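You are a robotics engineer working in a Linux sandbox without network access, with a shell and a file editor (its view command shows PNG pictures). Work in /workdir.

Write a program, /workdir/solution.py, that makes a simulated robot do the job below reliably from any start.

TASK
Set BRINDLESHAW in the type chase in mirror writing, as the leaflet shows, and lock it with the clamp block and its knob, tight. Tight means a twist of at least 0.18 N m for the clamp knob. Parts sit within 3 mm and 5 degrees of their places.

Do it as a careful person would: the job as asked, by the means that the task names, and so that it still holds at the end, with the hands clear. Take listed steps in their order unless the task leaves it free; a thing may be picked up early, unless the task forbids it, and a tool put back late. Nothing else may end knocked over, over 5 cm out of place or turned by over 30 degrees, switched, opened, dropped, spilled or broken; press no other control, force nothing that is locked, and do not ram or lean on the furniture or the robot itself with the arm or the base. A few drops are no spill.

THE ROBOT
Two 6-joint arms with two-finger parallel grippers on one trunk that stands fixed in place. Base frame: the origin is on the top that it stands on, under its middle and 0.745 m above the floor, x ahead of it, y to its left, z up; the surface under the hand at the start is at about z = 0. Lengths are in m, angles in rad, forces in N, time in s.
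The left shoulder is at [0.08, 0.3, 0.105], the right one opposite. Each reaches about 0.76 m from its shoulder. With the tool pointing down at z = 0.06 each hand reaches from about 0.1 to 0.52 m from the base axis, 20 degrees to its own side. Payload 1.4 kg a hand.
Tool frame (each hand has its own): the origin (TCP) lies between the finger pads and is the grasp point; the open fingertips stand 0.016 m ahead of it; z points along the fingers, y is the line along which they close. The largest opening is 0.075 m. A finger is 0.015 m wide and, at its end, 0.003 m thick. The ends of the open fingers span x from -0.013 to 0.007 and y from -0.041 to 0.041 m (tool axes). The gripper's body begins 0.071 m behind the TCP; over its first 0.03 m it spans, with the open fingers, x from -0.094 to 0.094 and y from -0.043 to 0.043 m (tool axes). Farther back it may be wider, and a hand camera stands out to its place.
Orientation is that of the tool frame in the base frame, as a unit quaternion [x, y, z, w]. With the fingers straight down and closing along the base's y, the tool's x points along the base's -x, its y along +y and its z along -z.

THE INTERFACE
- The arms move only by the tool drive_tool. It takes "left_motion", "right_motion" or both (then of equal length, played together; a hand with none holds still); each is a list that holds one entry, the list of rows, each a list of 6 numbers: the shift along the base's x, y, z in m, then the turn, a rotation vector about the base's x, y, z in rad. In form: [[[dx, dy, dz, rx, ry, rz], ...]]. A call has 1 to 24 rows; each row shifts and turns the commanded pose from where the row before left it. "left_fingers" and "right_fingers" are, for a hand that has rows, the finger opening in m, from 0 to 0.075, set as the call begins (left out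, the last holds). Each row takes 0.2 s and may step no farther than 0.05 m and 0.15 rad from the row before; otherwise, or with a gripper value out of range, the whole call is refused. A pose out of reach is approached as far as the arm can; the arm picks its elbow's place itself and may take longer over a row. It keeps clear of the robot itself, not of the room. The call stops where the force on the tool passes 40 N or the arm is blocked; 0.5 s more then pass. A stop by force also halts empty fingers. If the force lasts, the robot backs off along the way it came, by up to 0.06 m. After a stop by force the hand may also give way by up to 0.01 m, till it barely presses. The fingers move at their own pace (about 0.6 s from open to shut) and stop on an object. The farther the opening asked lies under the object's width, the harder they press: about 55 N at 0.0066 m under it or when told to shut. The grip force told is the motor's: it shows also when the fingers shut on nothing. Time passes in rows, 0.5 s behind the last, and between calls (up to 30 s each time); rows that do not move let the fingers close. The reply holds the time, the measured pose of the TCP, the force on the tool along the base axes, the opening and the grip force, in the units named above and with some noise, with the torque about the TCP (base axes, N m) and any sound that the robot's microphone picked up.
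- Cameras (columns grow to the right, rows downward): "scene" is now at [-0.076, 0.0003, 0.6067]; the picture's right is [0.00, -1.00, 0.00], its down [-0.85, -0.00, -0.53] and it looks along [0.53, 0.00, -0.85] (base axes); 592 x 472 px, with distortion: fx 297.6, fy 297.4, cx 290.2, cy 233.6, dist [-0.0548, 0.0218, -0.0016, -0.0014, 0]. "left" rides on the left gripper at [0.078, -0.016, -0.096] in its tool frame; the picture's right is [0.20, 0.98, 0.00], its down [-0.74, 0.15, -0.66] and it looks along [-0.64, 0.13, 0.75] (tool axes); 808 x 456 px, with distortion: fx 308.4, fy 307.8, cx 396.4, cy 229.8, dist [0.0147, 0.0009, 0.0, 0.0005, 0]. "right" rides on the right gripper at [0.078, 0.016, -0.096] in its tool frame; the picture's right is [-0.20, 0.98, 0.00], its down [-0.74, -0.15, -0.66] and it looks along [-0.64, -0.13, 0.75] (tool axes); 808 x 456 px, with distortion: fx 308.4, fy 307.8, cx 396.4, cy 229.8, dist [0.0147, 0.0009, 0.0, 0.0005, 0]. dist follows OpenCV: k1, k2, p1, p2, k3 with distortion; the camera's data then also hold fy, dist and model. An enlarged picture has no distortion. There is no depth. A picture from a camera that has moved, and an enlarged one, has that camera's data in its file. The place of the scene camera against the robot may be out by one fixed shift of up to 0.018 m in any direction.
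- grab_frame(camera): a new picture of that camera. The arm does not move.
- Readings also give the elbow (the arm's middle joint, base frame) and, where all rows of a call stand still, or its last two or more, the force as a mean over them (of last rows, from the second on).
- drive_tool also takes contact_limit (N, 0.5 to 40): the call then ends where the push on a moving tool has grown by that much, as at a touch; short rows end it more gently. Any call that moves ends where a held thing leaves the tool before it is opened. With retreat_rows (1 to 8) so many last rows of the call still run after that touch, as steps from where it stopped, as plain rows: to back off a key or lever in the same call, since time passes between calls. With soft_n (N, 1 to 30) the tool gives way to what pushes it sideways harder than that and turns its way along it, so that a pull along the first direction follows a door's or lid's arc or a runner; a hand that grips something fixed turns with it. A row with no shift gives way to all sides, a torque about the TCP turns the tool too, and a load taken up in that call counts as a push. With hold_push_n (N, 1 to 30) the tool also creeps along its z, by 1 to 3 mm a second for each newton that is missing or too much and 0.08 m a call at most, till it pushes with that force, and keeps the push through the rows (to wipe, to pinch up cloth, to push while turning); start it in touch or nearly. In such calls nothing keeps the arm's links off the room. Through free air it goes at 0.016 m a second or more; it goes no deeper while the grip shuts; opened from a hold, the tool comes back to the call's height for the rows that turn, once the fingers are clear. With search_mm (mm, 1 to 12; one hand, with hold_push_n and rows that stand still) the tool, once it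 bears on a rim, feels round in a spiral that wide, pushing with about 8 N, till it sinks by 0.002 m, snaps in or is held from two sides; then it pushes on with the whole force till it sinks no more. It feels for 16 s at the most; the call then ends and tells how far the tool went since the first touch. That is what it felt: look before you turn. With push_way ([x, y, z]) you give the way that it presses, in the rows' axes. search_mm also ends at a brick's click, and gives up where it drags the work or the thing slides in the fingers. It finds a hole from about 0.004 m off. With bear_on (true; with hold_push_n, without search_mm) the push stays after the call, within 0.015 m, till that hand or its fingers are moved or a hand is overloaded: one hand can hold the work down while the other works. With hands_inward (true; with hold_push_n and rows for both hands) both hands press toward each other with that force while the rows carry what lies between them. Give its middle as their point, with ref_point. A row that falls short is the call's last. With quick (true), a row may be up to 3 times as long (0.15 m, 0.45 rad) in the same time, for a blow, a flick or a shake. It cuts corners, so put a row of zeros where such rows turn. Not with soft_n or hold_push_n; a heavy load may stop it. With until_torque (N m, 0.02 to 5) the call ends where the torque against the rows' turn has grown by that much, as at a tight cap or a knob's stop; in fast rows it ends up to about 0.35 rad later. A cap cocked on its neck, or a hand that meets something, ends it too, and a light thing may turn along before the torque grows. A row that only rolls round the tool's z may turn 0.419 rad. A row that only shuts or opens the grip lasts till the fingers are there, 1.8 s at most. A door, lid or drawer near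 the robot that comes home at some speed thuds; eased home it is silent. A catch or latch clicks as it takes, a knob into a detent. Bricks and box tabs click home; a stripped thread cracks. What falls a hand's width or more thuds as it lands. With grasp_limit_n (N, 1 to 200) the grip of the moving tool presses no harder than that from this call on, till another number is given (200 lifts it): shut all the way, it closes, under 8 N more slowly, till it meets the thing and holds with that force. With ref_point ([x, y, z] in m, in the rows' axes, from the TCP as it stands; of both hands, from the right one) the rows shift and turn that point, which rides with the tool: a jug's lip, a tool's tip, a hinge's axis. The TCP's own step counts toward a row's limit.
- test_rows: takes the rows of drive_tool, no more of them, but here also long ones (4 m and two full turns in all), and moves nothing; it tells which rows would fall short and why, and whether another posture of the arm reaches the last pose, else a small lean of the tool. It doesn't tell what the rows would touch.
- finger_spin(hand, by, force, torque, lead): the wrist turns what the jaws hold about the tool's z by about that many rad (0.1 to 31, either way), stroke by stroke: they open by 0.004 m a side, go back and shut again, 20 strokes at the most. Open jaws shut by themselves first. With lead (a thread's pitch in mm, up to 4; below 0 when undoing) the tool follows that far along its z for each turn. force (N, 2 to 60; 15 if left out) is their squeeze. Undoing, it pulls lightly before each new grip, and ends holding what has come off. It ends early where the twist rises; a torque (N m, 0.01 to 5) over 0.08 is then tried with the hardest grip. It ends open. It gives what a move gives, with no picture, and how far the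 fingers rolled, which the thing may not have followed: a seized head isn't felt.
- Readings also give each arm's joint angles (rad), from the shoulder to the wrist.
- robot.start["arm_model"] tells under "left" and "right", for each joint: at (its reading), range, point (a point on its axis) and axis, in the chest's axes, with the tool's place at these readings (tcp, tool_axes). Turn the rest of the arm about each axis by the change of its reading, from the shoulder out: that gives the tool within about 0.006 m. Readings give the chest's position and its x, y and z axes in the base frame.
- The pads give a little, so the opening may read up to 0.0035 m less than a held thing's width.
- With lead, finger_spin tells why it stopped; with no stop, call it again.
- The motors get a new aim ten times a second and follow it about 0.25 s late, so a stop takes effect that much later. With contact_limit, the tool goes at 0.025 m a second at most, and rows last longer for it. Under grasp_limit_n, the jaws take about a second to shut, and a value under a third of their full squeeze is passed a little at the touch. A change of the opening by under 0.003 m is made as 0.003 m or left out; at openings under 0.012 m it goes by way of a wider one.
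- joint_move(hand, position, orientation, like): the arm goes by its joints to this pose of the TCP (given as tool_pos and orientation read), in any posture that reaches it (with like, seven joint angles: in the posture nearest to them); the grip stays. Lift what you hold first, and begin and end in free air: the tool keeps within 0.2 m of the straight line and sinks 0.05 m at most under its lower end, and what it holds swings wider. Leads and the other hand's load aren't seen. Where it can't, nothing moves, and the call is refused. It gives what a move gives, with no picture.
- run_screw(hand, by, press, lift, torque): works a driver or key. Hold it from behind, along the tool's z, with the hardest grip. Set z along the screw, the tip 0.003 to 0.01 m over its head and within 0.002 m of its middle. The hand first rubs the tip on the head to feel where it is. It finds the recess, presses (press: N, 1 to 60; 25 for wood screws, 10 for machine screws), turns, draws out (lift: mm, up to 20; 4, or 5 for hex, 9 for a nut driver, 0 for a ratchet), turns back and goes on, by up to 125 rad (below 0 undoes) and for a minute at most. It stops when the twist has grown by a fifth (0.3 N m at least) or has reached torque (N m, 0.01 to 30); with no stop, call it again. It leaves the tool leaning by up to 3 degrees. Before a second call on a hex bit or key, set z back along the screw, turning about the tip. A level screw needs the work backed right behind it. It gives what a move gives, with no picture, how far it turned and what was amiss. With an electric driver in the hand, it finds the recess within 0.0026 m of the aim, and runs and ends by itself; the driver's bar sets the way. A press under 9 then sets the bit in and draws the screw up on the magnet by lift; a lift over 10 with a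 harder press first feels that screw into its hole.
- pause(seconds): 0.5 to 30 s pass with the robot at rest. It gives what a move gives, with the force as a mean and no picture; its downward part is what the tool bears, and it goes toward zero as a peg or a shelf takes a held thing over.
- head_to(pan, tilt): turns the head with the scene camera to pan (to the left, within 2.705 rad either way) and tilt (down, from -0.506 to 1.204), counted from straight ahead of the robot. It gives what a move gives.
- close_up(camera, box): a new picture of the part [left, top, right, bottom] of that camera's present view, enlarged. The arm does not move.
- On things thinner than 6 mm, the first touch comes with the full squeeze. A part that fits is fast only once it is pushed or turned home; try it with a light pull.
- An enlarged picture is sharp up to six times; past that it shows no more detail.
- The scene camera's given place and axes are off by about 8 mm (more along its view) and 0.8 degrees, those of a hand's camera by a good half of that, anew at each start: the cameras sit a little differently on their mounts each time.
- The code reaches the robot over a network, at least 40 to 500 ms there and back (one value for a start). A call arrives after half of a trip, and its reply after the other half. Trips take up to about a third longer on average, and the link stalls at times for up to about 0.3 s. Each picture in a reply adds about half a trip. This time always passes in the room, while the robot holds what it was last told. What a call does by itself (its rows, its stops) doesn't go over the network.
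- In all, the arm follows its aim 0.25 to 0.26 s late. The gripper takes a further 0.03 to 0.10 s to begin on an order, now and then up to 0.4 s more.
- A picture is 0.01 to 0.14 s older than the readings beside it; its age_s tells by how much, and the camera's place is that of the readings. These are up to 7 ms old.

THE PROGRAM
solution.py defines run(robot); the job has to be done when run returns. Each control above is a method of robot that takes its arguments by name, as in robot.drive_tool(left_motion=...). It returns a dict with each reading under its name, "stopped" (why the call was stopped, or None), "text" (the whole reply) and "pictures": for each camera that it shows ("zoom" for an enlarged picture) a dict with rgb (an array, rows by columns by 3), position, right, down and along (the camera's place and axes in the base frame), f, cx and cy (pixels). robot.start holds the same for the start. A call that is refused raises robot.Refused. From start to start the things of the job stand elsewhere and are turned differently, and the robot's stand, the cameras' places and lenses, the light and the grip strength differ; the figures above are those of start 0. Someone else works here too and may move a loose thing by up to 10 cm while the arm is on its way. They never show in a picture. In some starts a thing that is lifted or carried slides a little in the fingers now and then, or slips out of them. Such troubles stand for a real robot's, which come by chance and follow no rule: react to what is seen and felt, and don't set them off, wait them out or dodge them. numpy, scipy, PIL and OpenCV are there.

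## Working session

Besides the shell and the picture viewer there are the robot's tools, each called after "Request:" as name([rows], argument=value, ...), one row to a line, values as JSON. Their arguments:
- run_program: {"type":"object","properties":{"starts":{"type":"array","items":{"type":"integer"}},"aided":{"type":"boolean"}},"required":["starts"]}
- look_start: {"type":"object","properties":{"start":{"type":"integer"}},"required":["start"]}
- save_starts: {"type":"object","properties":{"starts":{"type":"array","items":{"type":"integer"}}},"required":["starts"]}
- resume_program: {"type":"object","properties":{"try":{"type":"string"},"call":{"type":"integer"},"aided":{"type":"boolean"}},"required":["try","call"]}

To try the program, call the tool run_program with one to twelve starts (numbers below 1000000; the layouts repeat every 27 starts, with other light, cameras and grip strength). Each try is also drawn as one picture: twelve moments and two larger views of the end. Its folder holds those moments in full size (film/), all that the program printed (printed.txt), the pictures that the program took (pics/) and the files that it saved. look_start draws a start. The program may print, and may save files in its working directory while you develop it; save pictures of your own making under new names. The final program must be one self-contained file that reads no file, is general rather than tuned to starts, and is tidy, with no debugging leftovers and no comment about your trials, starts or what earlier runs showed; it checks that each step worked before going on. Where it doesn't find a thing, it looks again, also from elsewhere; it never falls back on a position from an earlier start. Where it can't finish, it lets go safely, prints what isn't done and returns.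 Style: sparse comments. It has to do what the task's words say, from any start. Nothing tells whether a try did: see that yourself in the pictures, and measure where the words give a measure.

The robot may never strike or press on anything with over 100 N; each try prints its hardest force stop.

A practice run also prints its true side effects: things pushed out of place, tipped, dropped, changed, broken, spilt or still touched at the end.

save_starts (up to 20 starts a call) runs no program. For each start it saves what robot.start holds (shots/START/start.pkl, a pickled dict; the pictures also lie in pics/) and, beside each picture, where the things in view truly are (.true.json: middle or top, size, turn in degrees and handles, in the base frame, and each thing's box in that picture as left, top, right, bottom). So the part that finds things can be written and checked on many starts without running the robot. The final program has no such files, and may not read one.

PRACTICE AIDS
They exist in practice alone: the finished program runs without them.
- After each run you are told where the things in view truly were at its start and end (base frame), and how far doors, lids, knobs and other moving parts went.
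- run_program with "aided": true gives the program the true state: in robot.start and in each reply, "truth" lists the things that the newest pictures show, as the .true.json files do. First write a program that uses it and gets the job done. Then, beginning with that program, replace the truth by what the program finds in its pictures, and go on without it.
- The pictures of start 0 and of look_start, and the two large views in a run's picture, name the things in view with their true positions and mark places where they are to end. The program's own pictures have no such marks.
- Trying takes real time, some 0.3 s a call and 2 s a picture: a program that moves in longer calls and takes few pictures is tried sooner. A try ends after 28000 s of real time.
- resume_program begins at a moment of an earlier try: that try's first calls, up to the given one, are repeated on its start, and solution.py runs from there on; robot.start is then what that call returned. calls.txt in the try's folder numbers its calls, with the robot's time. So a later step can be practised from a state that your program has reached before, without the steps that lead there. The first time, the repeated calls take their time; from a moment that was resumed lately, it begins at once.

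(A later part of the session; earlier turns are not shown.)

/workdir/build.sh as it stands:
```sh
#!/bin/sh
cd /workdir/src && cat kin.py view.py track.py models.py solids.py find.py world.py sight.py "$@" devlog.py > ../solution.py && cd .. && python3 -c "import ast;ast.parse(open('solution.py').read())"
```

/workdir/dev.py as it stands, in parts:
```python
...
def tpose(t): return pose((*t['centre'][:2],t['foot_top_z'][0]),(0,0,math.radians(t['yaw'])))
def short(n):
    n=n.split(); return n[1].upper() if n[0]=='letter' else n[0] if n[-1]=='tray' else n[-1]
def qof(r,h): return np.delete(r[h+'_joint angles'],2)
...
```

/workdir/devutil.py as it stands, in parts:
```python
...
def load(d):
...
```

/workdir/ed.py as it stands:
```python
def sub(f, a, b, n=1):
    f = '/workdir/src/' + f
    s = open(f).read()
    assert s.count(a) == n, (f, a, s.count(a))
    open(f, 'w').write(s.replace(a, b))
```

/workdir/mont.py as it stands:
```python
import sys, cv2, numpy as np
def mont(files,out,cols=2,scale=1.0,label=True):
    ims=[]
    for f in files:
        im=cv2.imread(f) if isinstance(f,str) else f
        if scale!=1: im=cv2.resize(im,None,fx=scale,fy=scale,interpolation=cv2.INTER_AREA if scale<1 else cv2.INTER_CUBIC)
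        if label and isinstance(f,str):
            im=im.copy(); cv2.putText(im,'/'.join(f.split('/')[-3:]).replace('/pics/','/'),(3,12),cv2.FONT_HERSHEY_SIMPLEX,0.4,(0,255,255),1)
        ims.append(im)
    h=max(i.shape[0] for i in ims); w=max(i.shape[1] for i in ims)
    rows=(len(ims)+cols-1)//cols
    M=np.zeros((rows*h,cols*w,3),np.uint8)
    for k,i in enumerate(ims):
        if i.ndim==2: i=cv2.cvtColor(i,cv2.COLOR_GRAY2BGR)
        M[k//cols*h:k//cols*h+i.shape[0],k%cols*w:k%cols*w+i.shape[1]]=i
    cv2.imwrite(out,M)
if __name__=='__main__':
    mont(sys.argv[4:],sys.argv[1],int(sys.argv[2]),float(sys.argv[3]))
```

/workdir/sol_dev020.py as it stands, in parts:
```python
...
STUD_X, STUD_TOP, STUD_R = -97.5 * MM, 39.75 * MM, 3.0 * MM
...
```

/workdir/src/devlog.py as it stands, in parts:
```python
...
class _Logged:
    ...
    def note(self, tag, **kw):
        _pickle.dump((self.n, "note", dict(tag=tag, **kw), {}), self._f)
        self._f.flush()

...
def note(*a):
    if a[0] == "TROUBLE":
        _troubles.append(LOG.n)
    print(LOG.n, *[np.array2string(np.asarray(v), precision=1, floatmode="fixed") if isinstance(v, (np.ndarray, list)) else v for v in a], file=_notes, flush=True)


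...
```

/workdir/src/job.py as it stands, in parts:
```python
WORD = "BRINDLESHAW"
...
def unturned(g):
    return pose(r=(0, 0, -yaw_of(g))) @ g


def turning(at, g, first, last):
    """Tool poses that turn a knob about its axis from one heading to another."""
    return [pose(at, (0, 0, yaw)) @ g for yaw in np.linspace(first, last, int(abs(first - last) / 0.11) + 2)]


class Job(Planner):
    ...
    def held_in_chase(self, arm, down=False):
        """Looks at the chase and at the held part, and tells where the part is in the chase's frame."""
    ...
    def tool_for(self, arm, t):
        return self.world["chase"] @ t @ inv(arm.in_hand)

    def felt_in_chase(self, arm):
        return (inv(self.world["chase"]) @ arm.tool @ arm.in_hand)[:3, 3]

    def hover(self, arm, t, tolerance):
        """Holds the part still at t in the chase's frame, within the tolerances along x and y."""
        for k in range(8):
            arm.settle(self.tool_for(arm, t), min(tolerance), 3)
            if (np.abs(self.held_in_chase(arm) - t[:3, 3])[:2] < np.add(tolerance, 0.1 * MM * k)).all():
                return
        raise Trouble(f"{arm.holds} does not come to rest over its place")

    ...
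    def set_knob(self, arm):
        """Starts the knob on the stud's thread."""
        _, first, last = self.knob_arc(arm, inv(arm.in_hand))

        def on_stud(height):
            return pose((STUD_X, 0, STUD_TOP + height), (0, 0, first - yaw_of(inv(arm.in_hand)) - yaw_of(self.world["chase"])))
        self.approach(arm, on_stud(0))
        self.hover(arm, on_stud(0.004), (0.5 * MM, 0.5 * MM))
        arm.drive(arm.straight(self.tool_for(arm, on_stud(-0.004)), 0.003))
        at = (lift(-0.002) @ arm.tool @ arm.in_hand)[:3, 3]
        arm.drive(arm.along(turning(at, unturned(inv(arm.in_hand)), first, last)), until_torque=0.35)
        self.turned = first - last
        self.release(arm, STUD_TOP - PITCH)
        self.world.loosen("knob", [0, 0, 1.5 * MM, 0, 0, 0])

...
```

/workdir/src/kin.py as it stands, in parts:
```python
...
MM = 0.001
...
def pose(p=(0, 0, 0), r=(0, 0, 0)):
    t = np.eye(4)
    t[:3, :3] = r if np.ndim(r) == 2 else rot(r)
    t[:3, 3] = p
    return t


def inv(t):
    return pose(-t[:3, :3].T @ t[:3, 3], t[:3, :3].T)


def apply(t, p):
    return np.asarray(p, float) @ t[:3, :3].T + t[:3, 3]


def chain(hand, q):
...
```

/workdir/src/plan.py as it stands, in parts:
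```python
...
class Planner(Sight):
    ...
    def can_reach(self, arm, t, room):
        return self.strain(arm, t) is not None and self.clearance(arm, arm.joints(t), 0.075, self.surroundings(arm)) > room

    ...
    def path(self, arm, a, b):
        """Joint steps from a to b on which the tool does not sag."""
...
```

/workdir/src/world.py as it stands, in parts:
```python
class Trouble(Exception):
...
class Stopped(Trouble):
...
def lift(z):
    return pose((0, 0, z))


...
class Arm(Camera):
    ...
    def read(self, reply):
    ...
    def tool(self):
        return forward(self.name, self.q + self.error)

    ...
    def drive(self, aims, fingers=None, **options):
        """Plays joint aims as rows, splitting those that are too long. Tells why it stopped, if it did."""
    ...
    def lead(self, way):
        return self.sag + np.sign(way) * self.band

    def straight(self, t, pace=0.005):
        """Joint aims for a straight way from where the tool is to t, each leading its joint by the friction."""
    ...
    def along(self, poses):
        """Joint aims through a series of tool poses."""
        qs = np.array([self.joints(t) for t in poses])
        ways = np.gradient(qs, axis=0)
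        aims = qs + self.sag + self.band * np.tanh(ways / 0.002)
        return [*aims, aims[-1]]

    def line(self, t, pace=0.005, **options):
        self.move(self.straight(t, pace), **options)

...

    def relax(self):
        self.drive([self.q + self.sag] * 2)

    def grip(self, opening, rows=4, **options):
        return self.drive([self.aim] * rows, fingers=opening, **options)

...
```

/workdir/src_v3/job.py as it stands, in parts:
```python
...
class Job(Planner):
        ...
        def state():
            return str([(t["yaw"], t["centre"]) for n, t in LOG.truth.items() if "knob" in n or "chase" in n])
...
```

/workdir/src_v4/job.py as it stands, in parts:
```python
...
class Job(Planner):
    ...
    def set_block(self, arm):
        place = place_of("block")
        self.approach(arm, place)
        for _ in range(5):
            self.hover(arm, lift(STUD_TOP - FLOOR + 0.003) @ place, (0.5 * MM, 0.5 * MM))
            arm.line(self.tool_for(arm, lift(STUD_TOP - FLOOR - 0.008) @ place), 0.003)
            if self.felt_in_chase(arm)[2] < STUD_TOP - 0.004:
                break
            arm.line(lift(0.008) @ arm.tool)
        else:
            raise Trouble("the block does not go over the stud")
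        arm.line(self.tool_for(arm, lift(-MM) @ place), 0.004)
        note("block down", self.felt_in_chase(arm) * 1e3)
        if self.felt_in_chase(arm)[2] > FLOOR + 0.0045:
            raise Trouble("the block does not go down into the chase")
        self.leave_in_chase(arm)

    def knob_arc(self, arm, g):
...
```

```bash
cd /workdir && cat dev.py | head -60; sed -n 660,668p runs/023_start9/calls.txt | cut -c1-260; awk '$1>=100 && $1<=135' runs/023_start9/notes.txt | cut -c1-190 | head -70
```

```text
from devutil import *
import time
from mont import mont
for f in 'kin view track models solids find'.split():
    if os.path.exists(f'src/{f}.py'): exec(compile(open(f'src/{f}.py').read(),f'src/{f}.py','exec'))
class Cam:
    def __init__(s,pic):
        u,_,v=np.linalg.svd(np.column_stack([pic['right'],pic['down'],pic['along']])); s.eye=pose(pic['position'],u@v)
def tpose(t): return pose((*t['centre'][:2],t['foot_top_z'][0]),(0,0,math.radians(t['yaw'])))
def short(n):
    n=n.split(); return n[1].upper() if n[0]=='letter' else n[0] if n[-1]=='tray' else n[-1]
def qof(r,h): return np.delete(r[h+'_joint angles'],2)
def mkview(p,card=None,grow=0.025):
    v=View(p,Cam(p)); r=p['read']; S=grown(MAST,0.012)
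    for h in SIDE:
        A=arm_solids(h,qof(r,h),r[h+'_gripper_width'])
        if h==p['cam']:
            v.hidden=finger_mask(v,v.eye@inv(nominal_lens(h)),r[h+'_gripper_width']); A=A[:5]
        S+=grown(A,grow)
    if card is not None: S+=grown(card_solids(card),0.005)
    v.hide(S); return v
def alltruth(d):
    T={}
    for n,name,args,r in load(d):
        for t in r.get('truth') or []: T[short(t['name'])]=tpose(t)
    return T
STARTS=[27,28,29,30,31,32,33,34,35,36,38,39]

def cardof(s):
    d=f'runs/010_start{s}'; F=[]
    for p in shots(d):
        if p['kind']=='scene': F+=spot_card(mkview(p,None,0.012))
    return sorted(F,key=lambda f:-f[0])
660 964.6 s close_up
661 965.0 s grab_frame
662 966.9 s drive_tool
663 971.3 s drive_tool
664 972.4 s drive_tool
665 974.2 s drive_tool
666 976.0 s drive_tool
667 978.7 s drive_tool
668 979.0 s close_up
101 follow chase 0.9 0.95 233 [ 1.3 -1.7 -1.2 -0.3 -0.3  0.0]
101    truth chase [ 0.1  9.2 -0.1  0.1] 
101 follow B 0.85 0.83 44 [-2.7  0.2  0.2 -0.2  0.3  0.1]
101    truth B [2.4 9.5 0.4 0.1] 
101 misjudged -1.3
101 SET B [-0.7 -0.3  0.1  0.2  0.2  0.2]
101 direct R right 0.19 [ 3.1 -0.0 -0.3]
101 route right 0 29 0.025
104 verify right R 0.87 0.9 114 [ 0.1 -1.0  1.5 -0.7  0.8 -1.6]
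104 verify right I 0.18 0.2 96 [-0.5 -0.5  0.6 -0.0 -0.1 -2.4]
104 verify right L 0.11 0.13 103 [-0.9  0.8 -0.1 -0.0  0.1  1.3]
104 verify right I 0.18 0.22 96 [-0.7 -1.6 -0.7  0.0 -0.0 -1.3]
104 verify right L 0.14 0.17 103 [ 0.4 -0.9  0.5  0.1  0.0 -1.5]
104    truth R [ 0.3 11.4 -0.2 -1.1] 
105 settle [-0.9  1.9 -0.1] [-5.7 -2.0  0.2  2.4 -3.0 -6.0]
106 settle [-0.2 -0.7  0.7] [ 2.3  5.1 -2.3 -1.9  1.4  1.0]
107 follow R 0.83 0.82 114 [-1.6 -1.0  1.2 -0.5  0.8  0.2]
107    truth R [ 0.5 11.4 -0.1 -0.9] 
108 settle [-0.3 -0.2  0.7] [-3.2  0.5  1.8 -4.7 -6.5 -4.8]
109 follow R 0.83 0.82 114 [-0.0  0.0  0.3 -0.3  0.3  0.1]
109    truth R [ 0.6 11.5 -0.1 -0.8] 
110 at grasp [-0.9  0.4 -0.1 -0.3  0.2 -0.1]
111 gripped 0.0201 50.2
112 STOPPED stopped in row 6 (right hand): the held thing left the tool; the commanded pose is now the measured one [ -3.6  -6.5 -11.3   4.4  -1.8   2.1]
112 TROUBLE stopped in row 6 (right hand): the held thing left the tool; the commanded pose is now the measured one
117 verify right R 0.72 0.67 122 [-0.5  0.5 -0.3 -0.2  0.1  1.6]
117 NEW R
117    truth R [ 0.2 11.3 -0.0 -1.3] 
117 direct R right 0.15 [3.1 0.0 0.0]
118 reset aim [0.0 0.0 0.0 0.0 0.0 0.0]
118 route right 0 3 0.025
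120 verify right R 0.89 0.92 114 [ 0.1 -0.6  0.9 -0.5  0.3  2.0]
120 verify right W 0.88 0.89 110 [ 0.7  0.8  1.6 -0.7  0.4 -0.9]
120 verify right I 0.18 0.21 98 [-0.7  1.1 -0.2 -0.0  0.1 -0.9]
120 verify right L 0.19 0.22 103 [ 0.6 -1.2 -0.2  0.0  0.1 -2.5]
120 verify right I 0.2 0.22 88 [-0.5 -1.2 -0.2  0.1  0.0 -1.1]
120 verify right L 0.16 0.21 100 [ 0.5  0.6 -0.0 -0.1 -0.0  0.3]
120    truth R [ 1.0 11.0  0.1 -1.0] 
120    truth W [-1.1  9.9 -0.9 -0.2] 
121 settle [ 0.7  0.8 -0.1] [ 3.8 -1.7  0.8  2.5  3.0  3.2]
122 settle [-0.3  0.8 -0.4] [-1.8 -1.8  0.2  2.0  0.1 -0.0]
123 follow R 0.88 0.88 114 [-1.2 -1.3  0.4 -0.5  0.3  0.2]
123    truth R [ 1.5 11.0 -0.2 -0.7] 
124 at grasp [-0.7  0.7 -0.7 -0.3  0.1  0.1]
125 gripped 0.0201 50.0
127 held R 1 0.87 84 [-0.3 -0.0  0.5 -0.6 -0.1  0.3]
127 grip low, front 11.3 1.3
127 route right 0 14 0.025
130 follow chase 0.78 0.62 394 [ 3.5 -0.7 -2.0 -0.7  0.1 -0.4]
130    truth chase [ 2.5  9.2 -0.4 -0.1] 
131 held R 1 0.86 84 [ 0.3 -0.1  0.3 -0.2 -0.2  0.4]
131 grip low, front 11.0 1.5
132 settle [ 0.1 -0.4 -0.5] [ 1.7 -4.3  5.8 -4.7  3.3  0.0]
134 held R 1 0.86 84 [-0.2  0.0 -0.3 -0.1 -0.1  0.1]
134 follow chase 0.74 0.65 311 [-1.0 -0.5 -0.5 -0.5  0.2  0.2]
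134    truth chase [ 2.5  9.2 -0.4 -0.1] 
134 IN CHASE [-5.0  0.3 14.9] [-0.1 -0.5 -0.4]
135 slide 5.0 1.0 [-0.1 -0.9] [1.1 0.1 1.3]
```

```bash
cd /workdir && cat > an52.py <<'E'
exec(open('dev.py').read())
d=sys.argv[1]; a,b=int(sys.argv[2]),int(sys.argv[3]); h=sys.argv[4]
for n,name,args,r in load(d):
    if a<=n<=b and name!='note':
        rows=args.get(h+'_motion')
        s=np.sum(rows[0],0)*np.array([1e3]*3+[57.3]*3) if rows else ''
        print(n,name,len(rows[0]) if rows else '',np.round(s,1) if rows else '',{k:v for k,v in args.items() if 'motion' not in k})
        if h+'_tool_pos' in r:
            print('     pos',np.round(np.array(r[h+'_tool_pos'])*1e3,1),'q',np.round(qof(r,h),3),'F',r[h+'_force'],'T',r[h+'_ft_torque'],'w',r[h+'_gripper_width'],r[h+'_grip_force'],r.get('stopped'))
        for t in r.get('truth') or []:
            if 'knob' in t['name'] or 'chase' in t['name']: print('         ',t['name'],t['centre'],t['yaw'],t.get('tilt'))
E
python3 an52.py runs/023_start9 659 668 right; ls runs/023_start9/fit_066*
```

```text
659 drive_tool 7 [-0.7  0.1 -1.1 -0.   0.2 -0. ] {}
     pos [419.1 -25.4  64.2] q [ 0.632  0.691  1.117  1.162  1.325 -0.808] F [3.9, 1.0, 0.4] T [0.01, 0.0, 0.06] w 0.0279 50.6 None
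          type chase [0.42, -0.113, 0.02] -91.0 0
          clamp knob [0.421, -0.018, 0.053] -1.0 0
660 close_up   {'camera': 'right', 'box': [233, 93, 577, 287]}
          type chase [0.42, -0.113, 0.02] -91.0 0
          clamp knob [0.421, -0.018, 0.053] -1.0 0
661 grab_frame   {'camera': 'right'}
          type chase [0.42, -0.113, 0.02] -91.0 0
          clamp knob [0.421, -0.018, 0.053] -1.0 0
662 drive_tool 4 [ -0.1   0.4 -13.4   0.4   1.1   0.4] {}
     pos [422.2 -21.8  59.8] q [ 0.63   0.688  1.141  1.121  1.316 -0.81 ] F [1.4, 2.2, 2.2] T [-0.04, -0.01, -0.02] w 0.0279 49.9 None
          type chase [0.42, -0.113, 0.02] -91.0 0
          clamp knob [0.424, -0.013, 0.049] -1.0 3
663 drive_tool 18 [   7.7   11.7    1.1   -3.6   -0.6 -100.5] {'until_torque': 0.35}
     pos [427.8 -13.4  61.3] q [0.665 0.757 1.016 1.208 1.791 0.93 ] F [-0.7, -1.1, 0.0] T [0.0, 0.03, 0.01] w 0.0279 50.9 None
          type chase [0.42, -0.113, 0.02] -91.0 0
          clamp knob [0.426, -0.011, 0.05] -101.0 2
664 drive_tool 2 [ 2.5 -0.2  6.7  0.9 -0.9  0.1] {}
     pos [428.3 -14.1  61.9] q [0.663 0.757 1.012 1.211 1.789 0.929] F [-2.2, -1.4, -0.9] T [0.02, 0.01, -0.01] w 0.0279 50.4 None
          type chase [0.42, -0.113, 0.02] -91.0 0
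          clamp knob [0.426, -0.011, 0.05] -101.0 2
665 drive_tool 4 [0. 0. 0. 0. 0. 0.] {'right_fingers': 0.0379}
     pos [428.4 -14.1  62. ] q [0.663 0.757 1.012 1.211 1.789 0.93 ] F [-1.4, -2.2, -1.7] T [0.0, -0.02, 0.01] w 0.0377 0.1 None
          type chase [0.42, -0.113, 0.02] -91.0 0
          clamp knob [0.429, -0.009, 0.045] -84.0 33
666 drive_tool 5 [ 1.1 -0.3 36.5 -0.3  0.6 -0.1] {}
     pos [429.6 -13.2 104.7] q [0.663 0.792 0.782 1.4   1.789 0.929] F [-3.5, -2.6, -1.0] T [0.0, -0.02, 0.0] w 0.0377 0.0 None
          type chase [0.42, -0.113, 0.02] -91.0 0
          clamp knob [0.429, -0.009, 0.045] -85.0 33
667 drive_tool 9 [ 0.3 -1.2  0.3  2.8 -0.4 29.9] {'right_fingers': 0.053000000000000005}
     pos [429.5 -12.7  96. ] q [0.651 0.731 0.927 1.225 1.649 0.412] F [3.5, 2.5, 0.6] T [-0.01, 0.02, -0.06] w 0.0529 0.1 None
          type chase [0.42, -0.113, 0.02] -91.0 0
          clamp knob [0.429, -0.009, 0.045] -85.0 33
668 close_up   {'camera': 'right', 'box': [232, 50, 557, 233]}
          type chase [0.42, -0.113, 0.02] -91.0 0
          clamp knob [0.429, -0.009, 0.045] -85.0 33
runs/023_start9/fit_0661_chase_0.jpg
runs/023_start9/fit_0661_chase_1.jpg
runs/023_start9/fit_0661_knob_0.jpg
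runs/023_start9/fit_0668_knob_0.jpg
```

```bash
cd /workdir && cat > an53.py <<'E'
exec(open('dev.py').read())
import glob
for d in sorted(sum([glob.glob(p+'*') for p in sys.argv[1:]],[])):
    if not os.path.exists(d+'/log.pkl'): continue
    T={}; H=[]; first=None
    for n,name,args,r in load(d):
        if name=='note': continue
        for t in r.get('truth') or []: T[short(t['name'])]=t
        if 'knob' in T and 'chase' in T:
            c=tpose(T['chase']); p=apply(inv(c),T['knob']['centre'])-(STUD_X,0,0)
            h='left' if 'left_motion' in args else 'right'
            H.append((n,np.round(p*1e3,1),T['knob'].get('tilt'),r.get(h+'_tool_pos'),r.get(h+'_force'),h,qof(r,h) if h+'_joint angles' in r else None))
            if first is None and args.get('until_torque'): first=len(H)-1
    if first is None: continue
    print(d,H[first][5],'elbow',round(H[first][6][2],2))
    P=lambda k:np.array(H[k][3])*1e3
    j=max(k for k in range(first-1) if H[k][3] is not None and H[k][6] is not None)
    for k,lab in ((first-2,'hover'),(first-1,'down'),(first,'turned'),(first+2,'released')):
        print('    ',lab,H[k][1],H[k][2],H[k][4] if k!=first-2 else '')
E
python3 an53.py runs/018_ runs/019_ runs/020_ runs/023_
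```

```text
runs/019_start1 right elbow 2.32
     hover [ 1.4 -2.3 53. ] 1 
     down [ 1.5 -1.3 48. ] 0 [-0.7, -1.4, 4.1]
     turned [ 1.5 -1.3 48. ] 0 [0.8, 1.0, 0.5]
     released [ 1.5 -1.3 48. ] 0 [0.4, -0.6, 0.2]
runs/019_start5 left elbow 2.28
     hover [ 0.6 -0.4 53. ] 0 
     down [-0.1  0.3 48. ] 0 [1.5, -1.2, 4.6]
     turned [-0.1  0.3 48. ] 0 [2.2, -2.6, 2.7]
     released [-0.1  0.3 48. ] 0 [0.0, -0.2, 0.0]
runs/020_start15 left elbow 2.42
     hover [ 1.   0.2 53. ] 0 
     down [ 1.   0.2 48. ] 0 [1.2, 2.1, 5.4]
     turned [ 1.   0.2 48. ] 0 [0.7, -1.2, -0.3]
     released [ 1.   0.2 48. ] 0 [1.3, -0.3, 0.1]
runs/020_start16 right elbow 2.08
     hover [ 2.  0. 52.] 1 
     down [ 1.  -0.1 48. ] 0 [-0.7, 0.5, 3.5]
     turned [ 1.  -0.1 48. ] 0 [2.5, 2.0, 3.6]
     released [ 1.  -0.1 48. ] 0 [-0.3, 0.2, 0.4]
runs/020_start18 right elbow 2.21
     hover [ 1.8  3.  57. ] 1 
     down [ 1.8  3.  49. ] 1 [0.2, 0.5, 1.6]
     turned [ 1. -0. 48.] 0 [0.9, 0.8, 1.2]
     released [ 1. -0. 48.] 0 [-1.6, 0.1, -0.9]
runs/020_start6 right elbow 1.84
     hover [ 0.9 -0.3 53. ] 0 
     down [ 1.5  0.5 48. ] 0 [-0.2, 0.8, 4.4]
     turned [ 1.5  0.5 48. ] 0 [1.1, 0.8, 3.6]
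     released [ 1.5  0.5 48. ] 0 [0.4, -0.2, -0.1]
runs/023_start13 right elbow 1.4
     hover [ 1.5 -0.4 51. ] 1 
     down [ 0.5 -0.4 48. ] 0 [-0.1, 4.2, 3.9]
     turned [ 0.5 -0.4 48. ] 0 [1.9, 3.3, 2.0]
     released [ 0.5 -0.4 48. ] 0 [0.6, -0.6, -0.2]
runs/023_start17 right elbow 2.15
     hover [-0.5  1.  53. ] 1 
     down [ 1.4  0.3 48. ] 0 [1.3, 0.6, 4.2]
     turned [ 1.4  0.3 48. ] 0 [2.1, 1.9, 3.7]
     released [ 1.4  0.3 48. ] 0 [-1.0, -1.2, -1.0]
runs/023_start2 right elbow 2.16
     hover [ 0.4 -0.1 55. ] 1 
     down [ 0.9 -1.  48. ] 0 [1.7, 2.1, 5.3]
     turned [ 0.9 -1.  48. ] 0 [-1.7, -0.4, -0.7]
     released [ 0.9 -1.  48. ] 0 [-1.7, 0.6, -0.7]
runs/023_start9 right elbow 1.02
     hover [ 2.5 -0.7 53. ] 0 
     down [-2.6  2.3 49. ] 3 [1.4, 2.2, 2.2]
     turned [-4.6  4.2 50. ] 2 [-0.7, -1.1, 0.0]
     released [-6.6  7.2 45. ] 33 [-1.4, -2.2, -1.7]
```

```bash
cd /workdir && python3 - <<'E'
from ed import sub
sub('world.py','''    def relax(self):''','''    def dip(self, depth):
        """Lowers the tool onto something. Far out, only the shoulder moves, since the other joints would drag it aside."""
        reach = np.linalg.norm(self.tool[:2, 3] - chain(self.name, self.q)[1][:2, 3])
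        aims = np.tile(self.aim, (4, 1))
        aims[:, 1] = self.q[1] + self.lead(1)[1] + np.array([1, 2, 3, 3]) / 3 * depth / reach
        self.drive(aims if reach > 0.3 else self.straight(lift(-depth) @ self.tool, 0.003))

    def relax(self):''')
sub('job.py','''        self.hover(arm, on_stud(0.004), (0.5 * MM, 0.5 * MM))
        arm.drive(arm.straight(self.tool_for(arm, on_stud(-0.004)), 0.003))
        at = (lift(-0.002) @ arm.tool @ arm.in_hand)[:3, 3]
        arm.drive(arm.along(turning(at, unturned(inv(arm.in_hand)), first, last)), until_torque=0.35)
        self.turned''','''        for _ in range(5):
            self.hover(arm, on_stud(0.004), (0.5 * MM, 0.5 * MM))
            arm.dip(self.felt_in_chase(arm)[2] - STUD_TOP + 0.004)
            note("knob down", (self.felt_in_chase(arm) - (STUD_X, 0, STUD_TOP)) * 1e3, state())
            if np.linalg.norm(self.felt_in_chase(arm)[:2] - (STUD_X, 0)) < 2.5 * MM:
                at = (lift(-0.002) @ arm.tool @ arm.in_hand)[:3, 3]
                arm.drive(arm.along(turning(at, unturned(inv(arm.in_hand)), first, last)), until_torque=0.35)
                arm.relax()
                if np.linalg.norm(self.held_in_chase(arm, down=True)[:2] - (STUD_X, 0)) < 3 * MM:
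                    break
            arm.line(lift(0.008) @ arm.tool)
        else:
            raise Trouble("the knob does not go onto the stud")
        self.turned''')
E
cat replay.py | head -50; grep -n "left the tool" runs/019_start2/notes.txt runs/020_start{9,13,17}/notes.txt | cut -c1-120
```

```text
"""Replays a logged run through a solution file. usage: from replay import *; g=loadsol(path); replay(g,dir)"""
import os,sys,pickle,glob,numpy as np
from PIL import Image
class Diverged(BaseException): pass
class Fake:
    class Refused(Exception): pass
    def __init__(s,d,upto=10**9):
        s.d=d; s.calls=[]; s.upto=upto
        import devutil
        s.calls=[c for c in devutil.load(d) if c[1]!='note']
        s.k=0; s.truth={}; s.n=0; s.start=s.full(s.calls[0])
    def full(s,c):
        n,name,a,r=c; r=dict(r)
        for t in r.get('truth') or []: s.truth[t['name']]=t
        pics={}
        for cam,p in r['pictures'].items():
            pics[cam]=dict(p,rgb=p['rgb'])
        r['pictures']=pics
        return r
    def __getattr__(s,name):
        def call(**kw):
            s.k+=1
            if s.k>=len(s.calls) or s.k>s.upto: raise Diverged('end')
            c=s.calls[s.k]
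            if c[1]!=name: raise Diverged(f'{s.k}: {name} vs {c[1]}')
            s.n=c[0]
            return s.full(c)
        return call
def loadsol(path,notes='/dev/null'):
    src=open(path).read().replace('open("notes.txt", "w")',f'open("{notes}", "w")')
    g={'__name__':'sol'}; exec(compile(src,path,'exec'),g)
    g['show']=lambda *a:None
    return g
def replay(g,d,upto=10**9):
    r=Fake(d,upto); g['LOG']=r
    try: g['_run'](r)
    except Diverged as e: print(d,'diverged',e,file=sys.stderr)
    return r
runs/019_start2/notes.txt:771:574 STOPPED stopped in row 6 (right hand): the held thing left the tool; the commanded pos
runs/019_start2/notes.txt:772:574 TROUBLE stopped in row 6 (right hand): the held thing left the tool; the commanded pos
runs/020_start9/notes.txt:636:435 STOPPED stopped in row 7 (right hand): the held thing left the tool; the commanded pos
runs/020_start9/notes.txt:637:435 TROUBLE stopped in row 7 (right hand): the held thing left the tool; the commanded pos
runs/020_start13/notes.txt:231:114 STOPPED stopped in row 7 (left hand): the held thing left the tool; the commanded pos
runs/020_start13/notes.txt:232:114 TROUBLE stopped in row 7 (left hand): the held thing left the tool; the commanded pos
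runs/020_start17/notes.txt:457:300 STOPPED stopped in row 6 (left hand): the held thing left the tool; the commanded pos
runs/020_start17/notes.txt:458:300 TROUBLE stopped in row 6 (left hand): the held thing left the tool; the commanded pos
```

```bash
cd /workdir && cat > src/droptest.py <<'E'


_rng = np.random.default_rng()
_todo = set(_rng.choice(list(WORD), 4, replace=False)) | set(DROP_ALSO) if "DROP_ALSO" in globals() else set(_rng.choice(list(WORD), 5, replace=False))
_pick = Job.pick


def _dropping(self, name):
    _pick(self, name)
    if name in _todo:
        _todo.discard(name)
        arm = next(a for a in self.arms if a.holds)
        at = apply(arm.tool @ arm.in_hand, (0, 0, 0.012))
        for k in range(30):
            a = _rng.uniform(0, 2 * math.pi)
            tilt = _rng.uniform(0.45, 0.9) * np.array([math.cos(a), math.sin(a), 0]) * (1 - k / 40)
            t = pose(at, tilt) @ pose(-at) @ arm.tool
            if self.can_reach(arm, t, 0.02):
                break
        before = arm.tool
        note("DROPPING", name, tilt * 57.3)
        arm.drive(arm.straight(t, 0.01))
        arm.grip(arm.opening + 0.012)
        arm.drive(arm.straight(lift(0.01) @ before, 0.01))
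        raise Stopped("test drop")


Job.pick = _dropping
E
./build.sh plan.py job.py droptest.py
```

```text
(no output)
```

Request:
run_program(starts=[9,14,19,0,3,7], aided=true)

```text
start 9: the program ran to its end; ended at 2692 s after 1498 calls; force stops 0; side effects: none; picture: runs/024_start9/film.png
truly, at the start (base frame, m): type chase middle [0.42, -0.113, 0.02], turned -91.0 degrees; letter b type middle [0.22, -0.542, 0.016], turned -63.0 degrees; letter r type middle [0.18, -0.076, 0.016], turned -113.0 degrees; letter i type middle [0.16, 0.014, 0.016], turned -113.0 degrees; letter n type middle [0.197, -0.498, 0.016], turned -63.0 degrees; letter l type middle [0.268, -0.518, 0.016], turned -63.0 degrees; letter e type middle [0.24, 0.061, 0.016], turned -113.0 degrees; letter h type middle [0.2, -0.031, 0.016], turned -113.0 degrees; letter a type middle [0.18, 0.06, 0.016], turned -113.0 degrees; letter w type middle [0.141, -0.032, 0.016], turned -113.0 degrees; clamp block middle [0.323, -0.163, 0.011], turned -168.0 degrees; clamp knob middle [0.41, -0.343, 0.009], turned -68.0 degrees; leaflet middle [0.573, -0.171, 0.133], turned -89.0 degrees; right type tray middle [0.233, -0.508, 0.006], turned -63.0 degrees; letter c type middle [0.29, -0.563, 0.016], turned -63.0 degrees; letter t type middle [0.22, 0.015, 0.016], turned -113.0 degrees
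truly, at the end (base frame, m): type chase middle [0.418, -0.114, 0.02], turned -90.0 degrees; letter b type middle [0.418, -0.22, 0.024], turned -90.0 degrees; letter r type middle [0.418, -0.206, 0.024], turned -90.0 degrees; letter i type middle [0.418, -0.194, 0.024], turned -90.0 degrees; letter n type middle [0.418, -0.181, 0.024], turned -90.0 degrees; letter d type middle [0.418, -0.165, 0.024], turned -90.0 degrees; letter l type middle [0.418, -0.151, 0.024], turned -90.0 degrees; letter e type middle [0.418, -0.138, 0.024], turned -90.0 degrees; letter s type middle [0.418, -0.125, 0.024], turned -90.0 degrees; letter h type middle [0.418, -0.11, 0.024], turned -90.0 degrees; letter a type middle [0.418, -0.094, 0.024], turned -90.0 degrees; letter w type middle [0.418, -0.074, 0.024], turned -90.0 degrees; clamp block middle [0.419, -0.033, 0.023], turned -90.0 degrees; clamp knob middle [0.418, -0.018, 0.048], turned -79.0 degrees; right type tray middle [0.233, -0.508, 0.006], turned -63.0 degrees; letter c type middle [0.29, -0.563, 0.016], turned -63.0 degrees
Not done: knob (the knob does not get tight).
real seconds 1829 cpu 113 calls 1498 troubles at [76, 214, 261, 330, 368, 407, 425, 473, 528, 1389, 1404, 1418, 1426, 1434, 1442, 1451, 1464, 1476, 1486]

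start 14: the program ran to its end; ended at 1843 s after 1076 calls; force stops 0; side effects: none; picture: runs/024_start14/film.png
truly, at the start (base frame, m): type chase middle [0.188, -0.101, 0.02], turned 163.0 degrees; letter b type middle [0.244, -0.454, 0.016], turned -88.0 degrees; letter r type middle [0.229, 0.03, 0.016], turned -89.0 degrees; letter i type middle [0.173, 0.104, 0.016], turned -89.0 degrees; letter n type middle [0.242, -0.404, 0.016], turned -88.0 degrees; letter d type middle [0.296, -0.403, 0.016], turned -88.0 degrees; letter l type middle [0.298, -0.453, 0.016], turned -88.0 degrees; letter e type middle [0.225, 0.18, 0.016], turned -89.0 degrees; letter s type middle [0.295, -0.353, 0.016], turned -88.0 degrees; letter h type middle [0.227, 0.08, 0.016], turned -89.0 degrees; letter a type middle [0.172, 0.154, 0.016], turned -89.0 degrees; letter w type middle [0.174, 0.054, 0.016], turned -89.0 degrees; clamp block middle [0.408, -0.263, 0.011], turned 85.0 degrees; letter c type middle [0.3, -0.503, 0.016], turned -88.0 degrees; right type tray middle [0.27, -0.429, 0.006], turned -88.0 degrees; letter t type middle [0.226, 0.13, 0.016], turned -89.0 degrees
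truly, at the end (base frame, m): type chase middle [0.188, -0.101, 0.02], turned 162.0 degrees; letter b type middle [0.087, -0.069, 0.024], turned 162.0 degrees; letter r type middle [0.1, -0.073, 0.024], turned 162.0 degrees; letter i type middle [0.112, -0.077, 0.024], turned 162.0 degrees; letter n type middle [0.124, -0.081, 0.024], turned -18.0 degrees; letter d type middle [0.138, -0.086, 0.024], turned 162.0 degrees; letter l type middle [0.152, -0.09, 0.024], turned 162.0 degrees; letter e type middle [0.164, -0.094, 0.024], turned 162.0 degrees; letter s type middle [0.177, -0.098, 0.024], turned -18.0 degrees; letter h type middle [0.191, -0.102, 0.024], turned 163.0 degrees; letter a type middle [0.207, -0.107, 0.024], turned 162.0 degrees; letter w type middle [0.226, -0.113, 0.024], turned 162.0 degrees; clamp block middle [0.266, -0.126, 0.022], turned 162.0 degrees; clamp knob middle [0.28, -0.13, 0.042], turned 156.0 degrees; right type tray middle [0.27, -0.429, 0.006], turned -88.0 degrees; letter c type middle [0.3, -0.503, 0.016], turned -88.0 degrees
BRINDLESHAW is set and the knob is tight.
real seconds 1486 cpu 156 calls 1076 troubles at [185, 262, 304, 377, 413, 532, 594, 650, 680, 819, 923]

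start 19: the program ran to its end; ended at 1336 s after 868 calls; force stops 0; side effects: none; picture: runs/024_start19/film.png
truly, at the start (base frame, m): type chase middle [0.237, -0.241, 0.02], turned -129.0 degrees; letter b type middle [0.177, -0.527, 0.016], turned -115.0 degrees; letter r type middle [0.373, -0.022, 0.016], turned -87.0 degrees; letter i type middle [0.316, 0.051, 0.016], turned -87.0 degrees; letter n type middle [0.198, -0.482, 0.016], turned -115.0 degrees; letter d type middle [0.247, -0.505, 0.016], turned -115.0 degrees; letter l type middle [0.226, -0.55, 0.016], turned -115.0 degrees; letter e type middle [0.367, 0.128, 0.016], turned -87.0 degrees; letter h type middle [0.371, 0.028, 0.016], turned -87.0 degrees; letter a type middle [0.314, 0.101, 0.016], turned -87.0 degrees; letter w type middle [0.318, 0.001, 0.016], turned -87.0 degrees; clamp block middle [0.108, -0.01, 0.011], turned 132.0 degrees; clamp knob middle [0.412, -0.427, 0.009], turned 138.0 degrees; letter t type middle [0.369, 0.078, 0.016], turned -87.0 degrees; leaflet middle [0.575, -0.114, 0.133], turned -93.0 degrees; left type tray middle [0.343, 0.052, 0.006], turned -87.0 degrees
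truly, at the end (base frame, m): type chase middle [0.237, -0.241, 0.02], turned -128.0 degrees; letter b type middle [0.171, -0.324, 0.024], turned -129.0 degrees; letter r type middle [0.18, -0.313, 0.024], turned -129.0 degrees; letter i type middle [0.188, -0.304, 0.024], turned -129.0 degrees; letter n type middle [0.196, -0.294, 0.024], turned -129.0 degrees; letter d type middle [0.205, -0.281, 0.024], turned -129.0 degrees; letter l type middle [0.214, -0.27, 0.024], turned -129.0 degrees; letter e type middle [0.222, -0.26, 0.024], turned -129.0 degrees; letter s type middle [0.231, -0.25, 0.024], turned -129.0 degrees; letter h type middle [0.24, -0.238, 0.024], turned -128.0 degrees; letter a type middle [0.25, -0.225, 0.024], turned -129.0 degrees; letter w type middle [0.262, -0.209, 0.024], turned -128.0 degrees; clamp block middle [0.288, -0.177, 0.022], turned -129.0 degrees; clamp knob middle [0.297, -0.166, 0.042], turned 110.0 degrees; right type tray middle [0.212, -0.516, 0.006], turned -116.0 degrees; letter c type middle [0.204, -0.595, 0.016], turned -116.0 degrees
BRINDLESHAW is set and the knob is tight.
real seconds 1015 cpu 115 calls 868 troubles at [110, 224, 364, 373, 441, 564, 684]

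start 0: the program ran to its end; ended at 2580 s after 1415 calls; force stops 0; side effects: none; picture: runs/024_start0/film.png
truly, at the start (base frame, m): type chase middle [0.193, 0.12, 0.02], turned -75.0 degrees; letter b type middle [0.209, -0.255, 0.016], turned -101.0 degrees; letter r type middle [0.389, 0.195, 0.016], turned -91.0 degrees; letter i type middle [0.336, 0.271, 0.016], turned -91.0 degrees; letter n type middle [0.219, -0.206, 0.016], turned -101.0 degrees; letter d type middle [0.272, -0.217, 0.016], turned -101.0 degrees; letter l type middle [0.262, -0.266, 0.016], turned -101.0 degrees; letter e type middle [0.391, 0.345, 0.016], turned -91.0 degrees; letter s type middle [0.282, -0.168, 0.016], turned -101.0 degrees; letter h type middle [0.39, 0.245, 0.016], turned -91.0 degrees; letter a type middle [0.337, 0.321, 0.016], turned -91.0 degrees; letter w type middle [0.336, 0.221, 0.016], turned -91.0 degrees; clamp block middle [0.419, -0.031, 0.011], turned 20.0 degrees; clamp knob middle [0.241, -0.074, 0.009], turned 82.0 degrees; letter t type middle [0.391, 0.295, 0.016], turned -91.0 degrees; left type tray middle [0.363, 0.27, 0.006], turned -91.0 degrees
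truly, at the end (base frame, m): type chase middle [0.193, 0.12, 0.02], turned -75.0 degrees; letter b type middle [0.22, 0.018, 0.024], turned -75.0 degrees; letter r type middle [0.217, 0.031, 0.024], turned -75.0 degrees; letter i type middle [0.214, 0.043, 0.024], turned -75.0 degrees; letter n type middle [0.211, 0.055, 0.024], turned -75.0 degrees; letter d type middle [0.207, 0.071, 0.024], turned -75.0 degrees; letter l type middle [0.203, 0.084, 0.024], turned -75.0 degrees; letter e type middle [0.199, 0.097, 0.024], turned -75.0 degrees; letter s type middle [0.196, 0.11, 0.024], turned -75.0 degrees; letter h type middle [0.192, 0.124, 0.024], turned -75.0 degrees; letter a type middle [0.188, 0.14, 0.024], turned -75.0 degrees; letter w type middle [0.184, 0.159, 0.024], turned -75.0 degrees; clamp block middle [0.173, 0.199, 0.023], turned -75.0 degrees; letter t type middle [0.391, 0.295, 0.016], turned -91.0 degrees; left type tray middle [0.363, 0.27, 0.006], turned -91.0 degrees; letter c type middle [0.252, -0.192, 0.022], turned -116.0 degrees
Not done: knob (not found: knob).
real seconds 1899 cpu 209 calls 1415 troubles at [287, 393, 494, 536, 539, 600, 684, 865, 1045, 1226, 1406]

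start 3: the program ran to its end; ended at 1749 s after 1035 calls; force stops 0; side effects: none; picture: runs/024_start3/film.png
truly, at the start (base frame, m): type chase middle [0.226, -0.002, 0.02], turned 34.0 degrees; letter b type middle [0.263, -0.308, 0.016], turned -82.0 degrees; letter r type middle [0.408, 0.223, 0.016], turned -91.0 degrees; letter i type middle [0.355, 0.299, 0.016], turned -91.0 degrees; letter n type middle [0.256, -0.259, 0.016], turned -82.0 degrees; letter d type middle [0.31, -0.251, 0.016], turned -82.0 degrees; letter l type middle [0.317, -0.301, 0.016], turned -82.0 degrees; letter e type middle [0.411, 0.373, 0.016], turned -91.0 degrees; letter s type middle [0.303, -0.202, 0.016], turned -82.0 degrees; letter h type middle [0.409, 0.273, 0.016], turned -91.0 degrees; letter a type middle [0.356, 0.349, 0.016], turned -91.0 degrees; letter w type middle [0.355, 0.249, 0.016], turned -91.0 degrees; clamp block middle [0.413, -0.1, 0.011], turned -58.0 degrees; clamp knob middle [-0.005, -0.146, 0.009], turned 95.0 degrees; letter t type middle [0.41, 0.323, 0.016], turned -91.0 degrees; left type tray middle [0.382, 0.299, 0.006], turned -91.0 degrees
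truly, at the end (base frame, m): type chase middle [0.226, -0.002, 0.02], turned 34.0 degrees; letter b type middle [0.314, 0.057, 0.024], turned 34.0 degrees; letter r type middle [0.302, 0.05, 0.024], turned 34.0 degrees; letter i type middle [0.292, 0.042, 0.024], turned 34.0 degrees; letter n type middle [0.281, 0.036, 0.024], turned 34.0 degrees; letter d type middle [0.269, 0.027, 0.024], turned 34.0 degrees; letter l type middle [0.257, 0.019, 0.024], turned 34.0 degrees; letter e type middle [0.246, 0.012, 0.024], turned 34.0 degrees; letter s type middle [0.234, 0.005, 0.024], turned 34.0 degrees; letter h type middle [0.222, -0.004, 0.024], turned 35.0 degrees; letter a type middle [0.209, -0.013, 0.024], turned 34.0 degrees; letter w type middle [0.193, -0.024, 0.024], turned 34.0 degrees; clamp block middle [0.158, -0.048, 0.022], turned 34.0 degrees; clamp knob middle [0.145, -0.056, 0.042], turned -23.0 degrees; letter c type middle [0.324, -0.35, 0.016], turned -82.0 degrees; right type tray middle [0.286, -0.28, 0.006], turned -82.0 degrees
BRINDLESHAW is set and the knob is tight.
real seconds 1411 cpu 125 calls 1035 troubles at [159, 212, 305, 467, 520, 570]

start 7: the program ran to its end; ended at 1920 s after 1223 calls; force stops 0; side effects: none; picture: runs/024_start7/film.png
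truly, at the start (base frame, m): type chase middle [0.243, 0.211, 0.02], turned -82.0 degrees; letter b type middle [0.131, -0.079, 0.016], turned -87.0 degrees; letter i type middle [0.2, 0.485, 0.016], turned -74.0 degrees; letter n type middle [0.129, -0.029, 0.016], turned -87.0 degrees; letter d type middle [0.182, -0.026, 0.016], turned -87.0 degrees; letter l type middle [0.185, -0.076, 0.016], turned -87.0 degrees; letter e type middle [0.231, 0.571, 0.016], turned -74.0 degrees; letter s type middle [0.18, 0.024, 0.016], turned -87.0 degrees; letter a type middle [0.186, 0.533, 0.016], turned -74.0 degrees; clamp block middle [0.427, 0.262, 0.011], turned -117.0 degrees; clamp knob middle [0.379, 0.164, 0.009], turned 48.0 degrees; leaflet middle [0.588, 0.197, 0.133], turned -89.0 degrees; left type tray middle [0.226, 0.492, 0.006], turned -74.0 degrees; letter c type middle [0.187, -0.126, 0.016], turned -87.0 degrees; letter t type middle [0.245, 0.523, 0.016], turned -74.0 degrees; right type tray middle [0.157, -0.052, 0.006], turned -87.0 degrees
truly, at the end (base frame, m): type chase middle [0.242, 0.211, 0.02], turned -81.0 degrees; letter b type middle [0.257, 0.106, 0.024], turned -81.0 degrees; letter r type middle [0.255, 0.12, 0.024], turned -81.0 degrees; letter i type middle [0.253, 0.132, 0.024], turned -81.0 degrees; letter n type middle [0.252, 0.145, 0.024], turned -81.0 degrees; letter d type middle [0.249, 0.16, 0.024], turned -81.0 degrees; letter l type middle [0.247, 0.174, 0.024], turned -81.0 degrees; letter e type middle [0.245, 0.187, 0.024], turned -81.0 degrees; letter s type middle [0.243, 0.2, 0.024], turned 99.0 degrees; letter h type middle [0.241, 0.215, 0.024], turned -81.0 degrees; letter a type middle [0.239, 0.231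, 0.024], turned -81.0 degrees; letter w type middle [0.235, 0.251, 0.024], turned -81.0 degrees; clamp block middle [0.23, 0.292, 0.022], turned -82.0 degrees; clamp knob middle [0.227, 0.307, 0.042], turned -107.0 degrees; left type tray middle [0.225, 0.492, 0.006], turned -74.0 degrees; letter c type middle [0.187, -0.126, 0.016], turned -87.0 degrees
BRINDLESHAW is set and the knob is tight.
real seconds 1699 cpu 133 calls 1223 troubles at [128, 160, 238, 377, 474, 613, 808]
```

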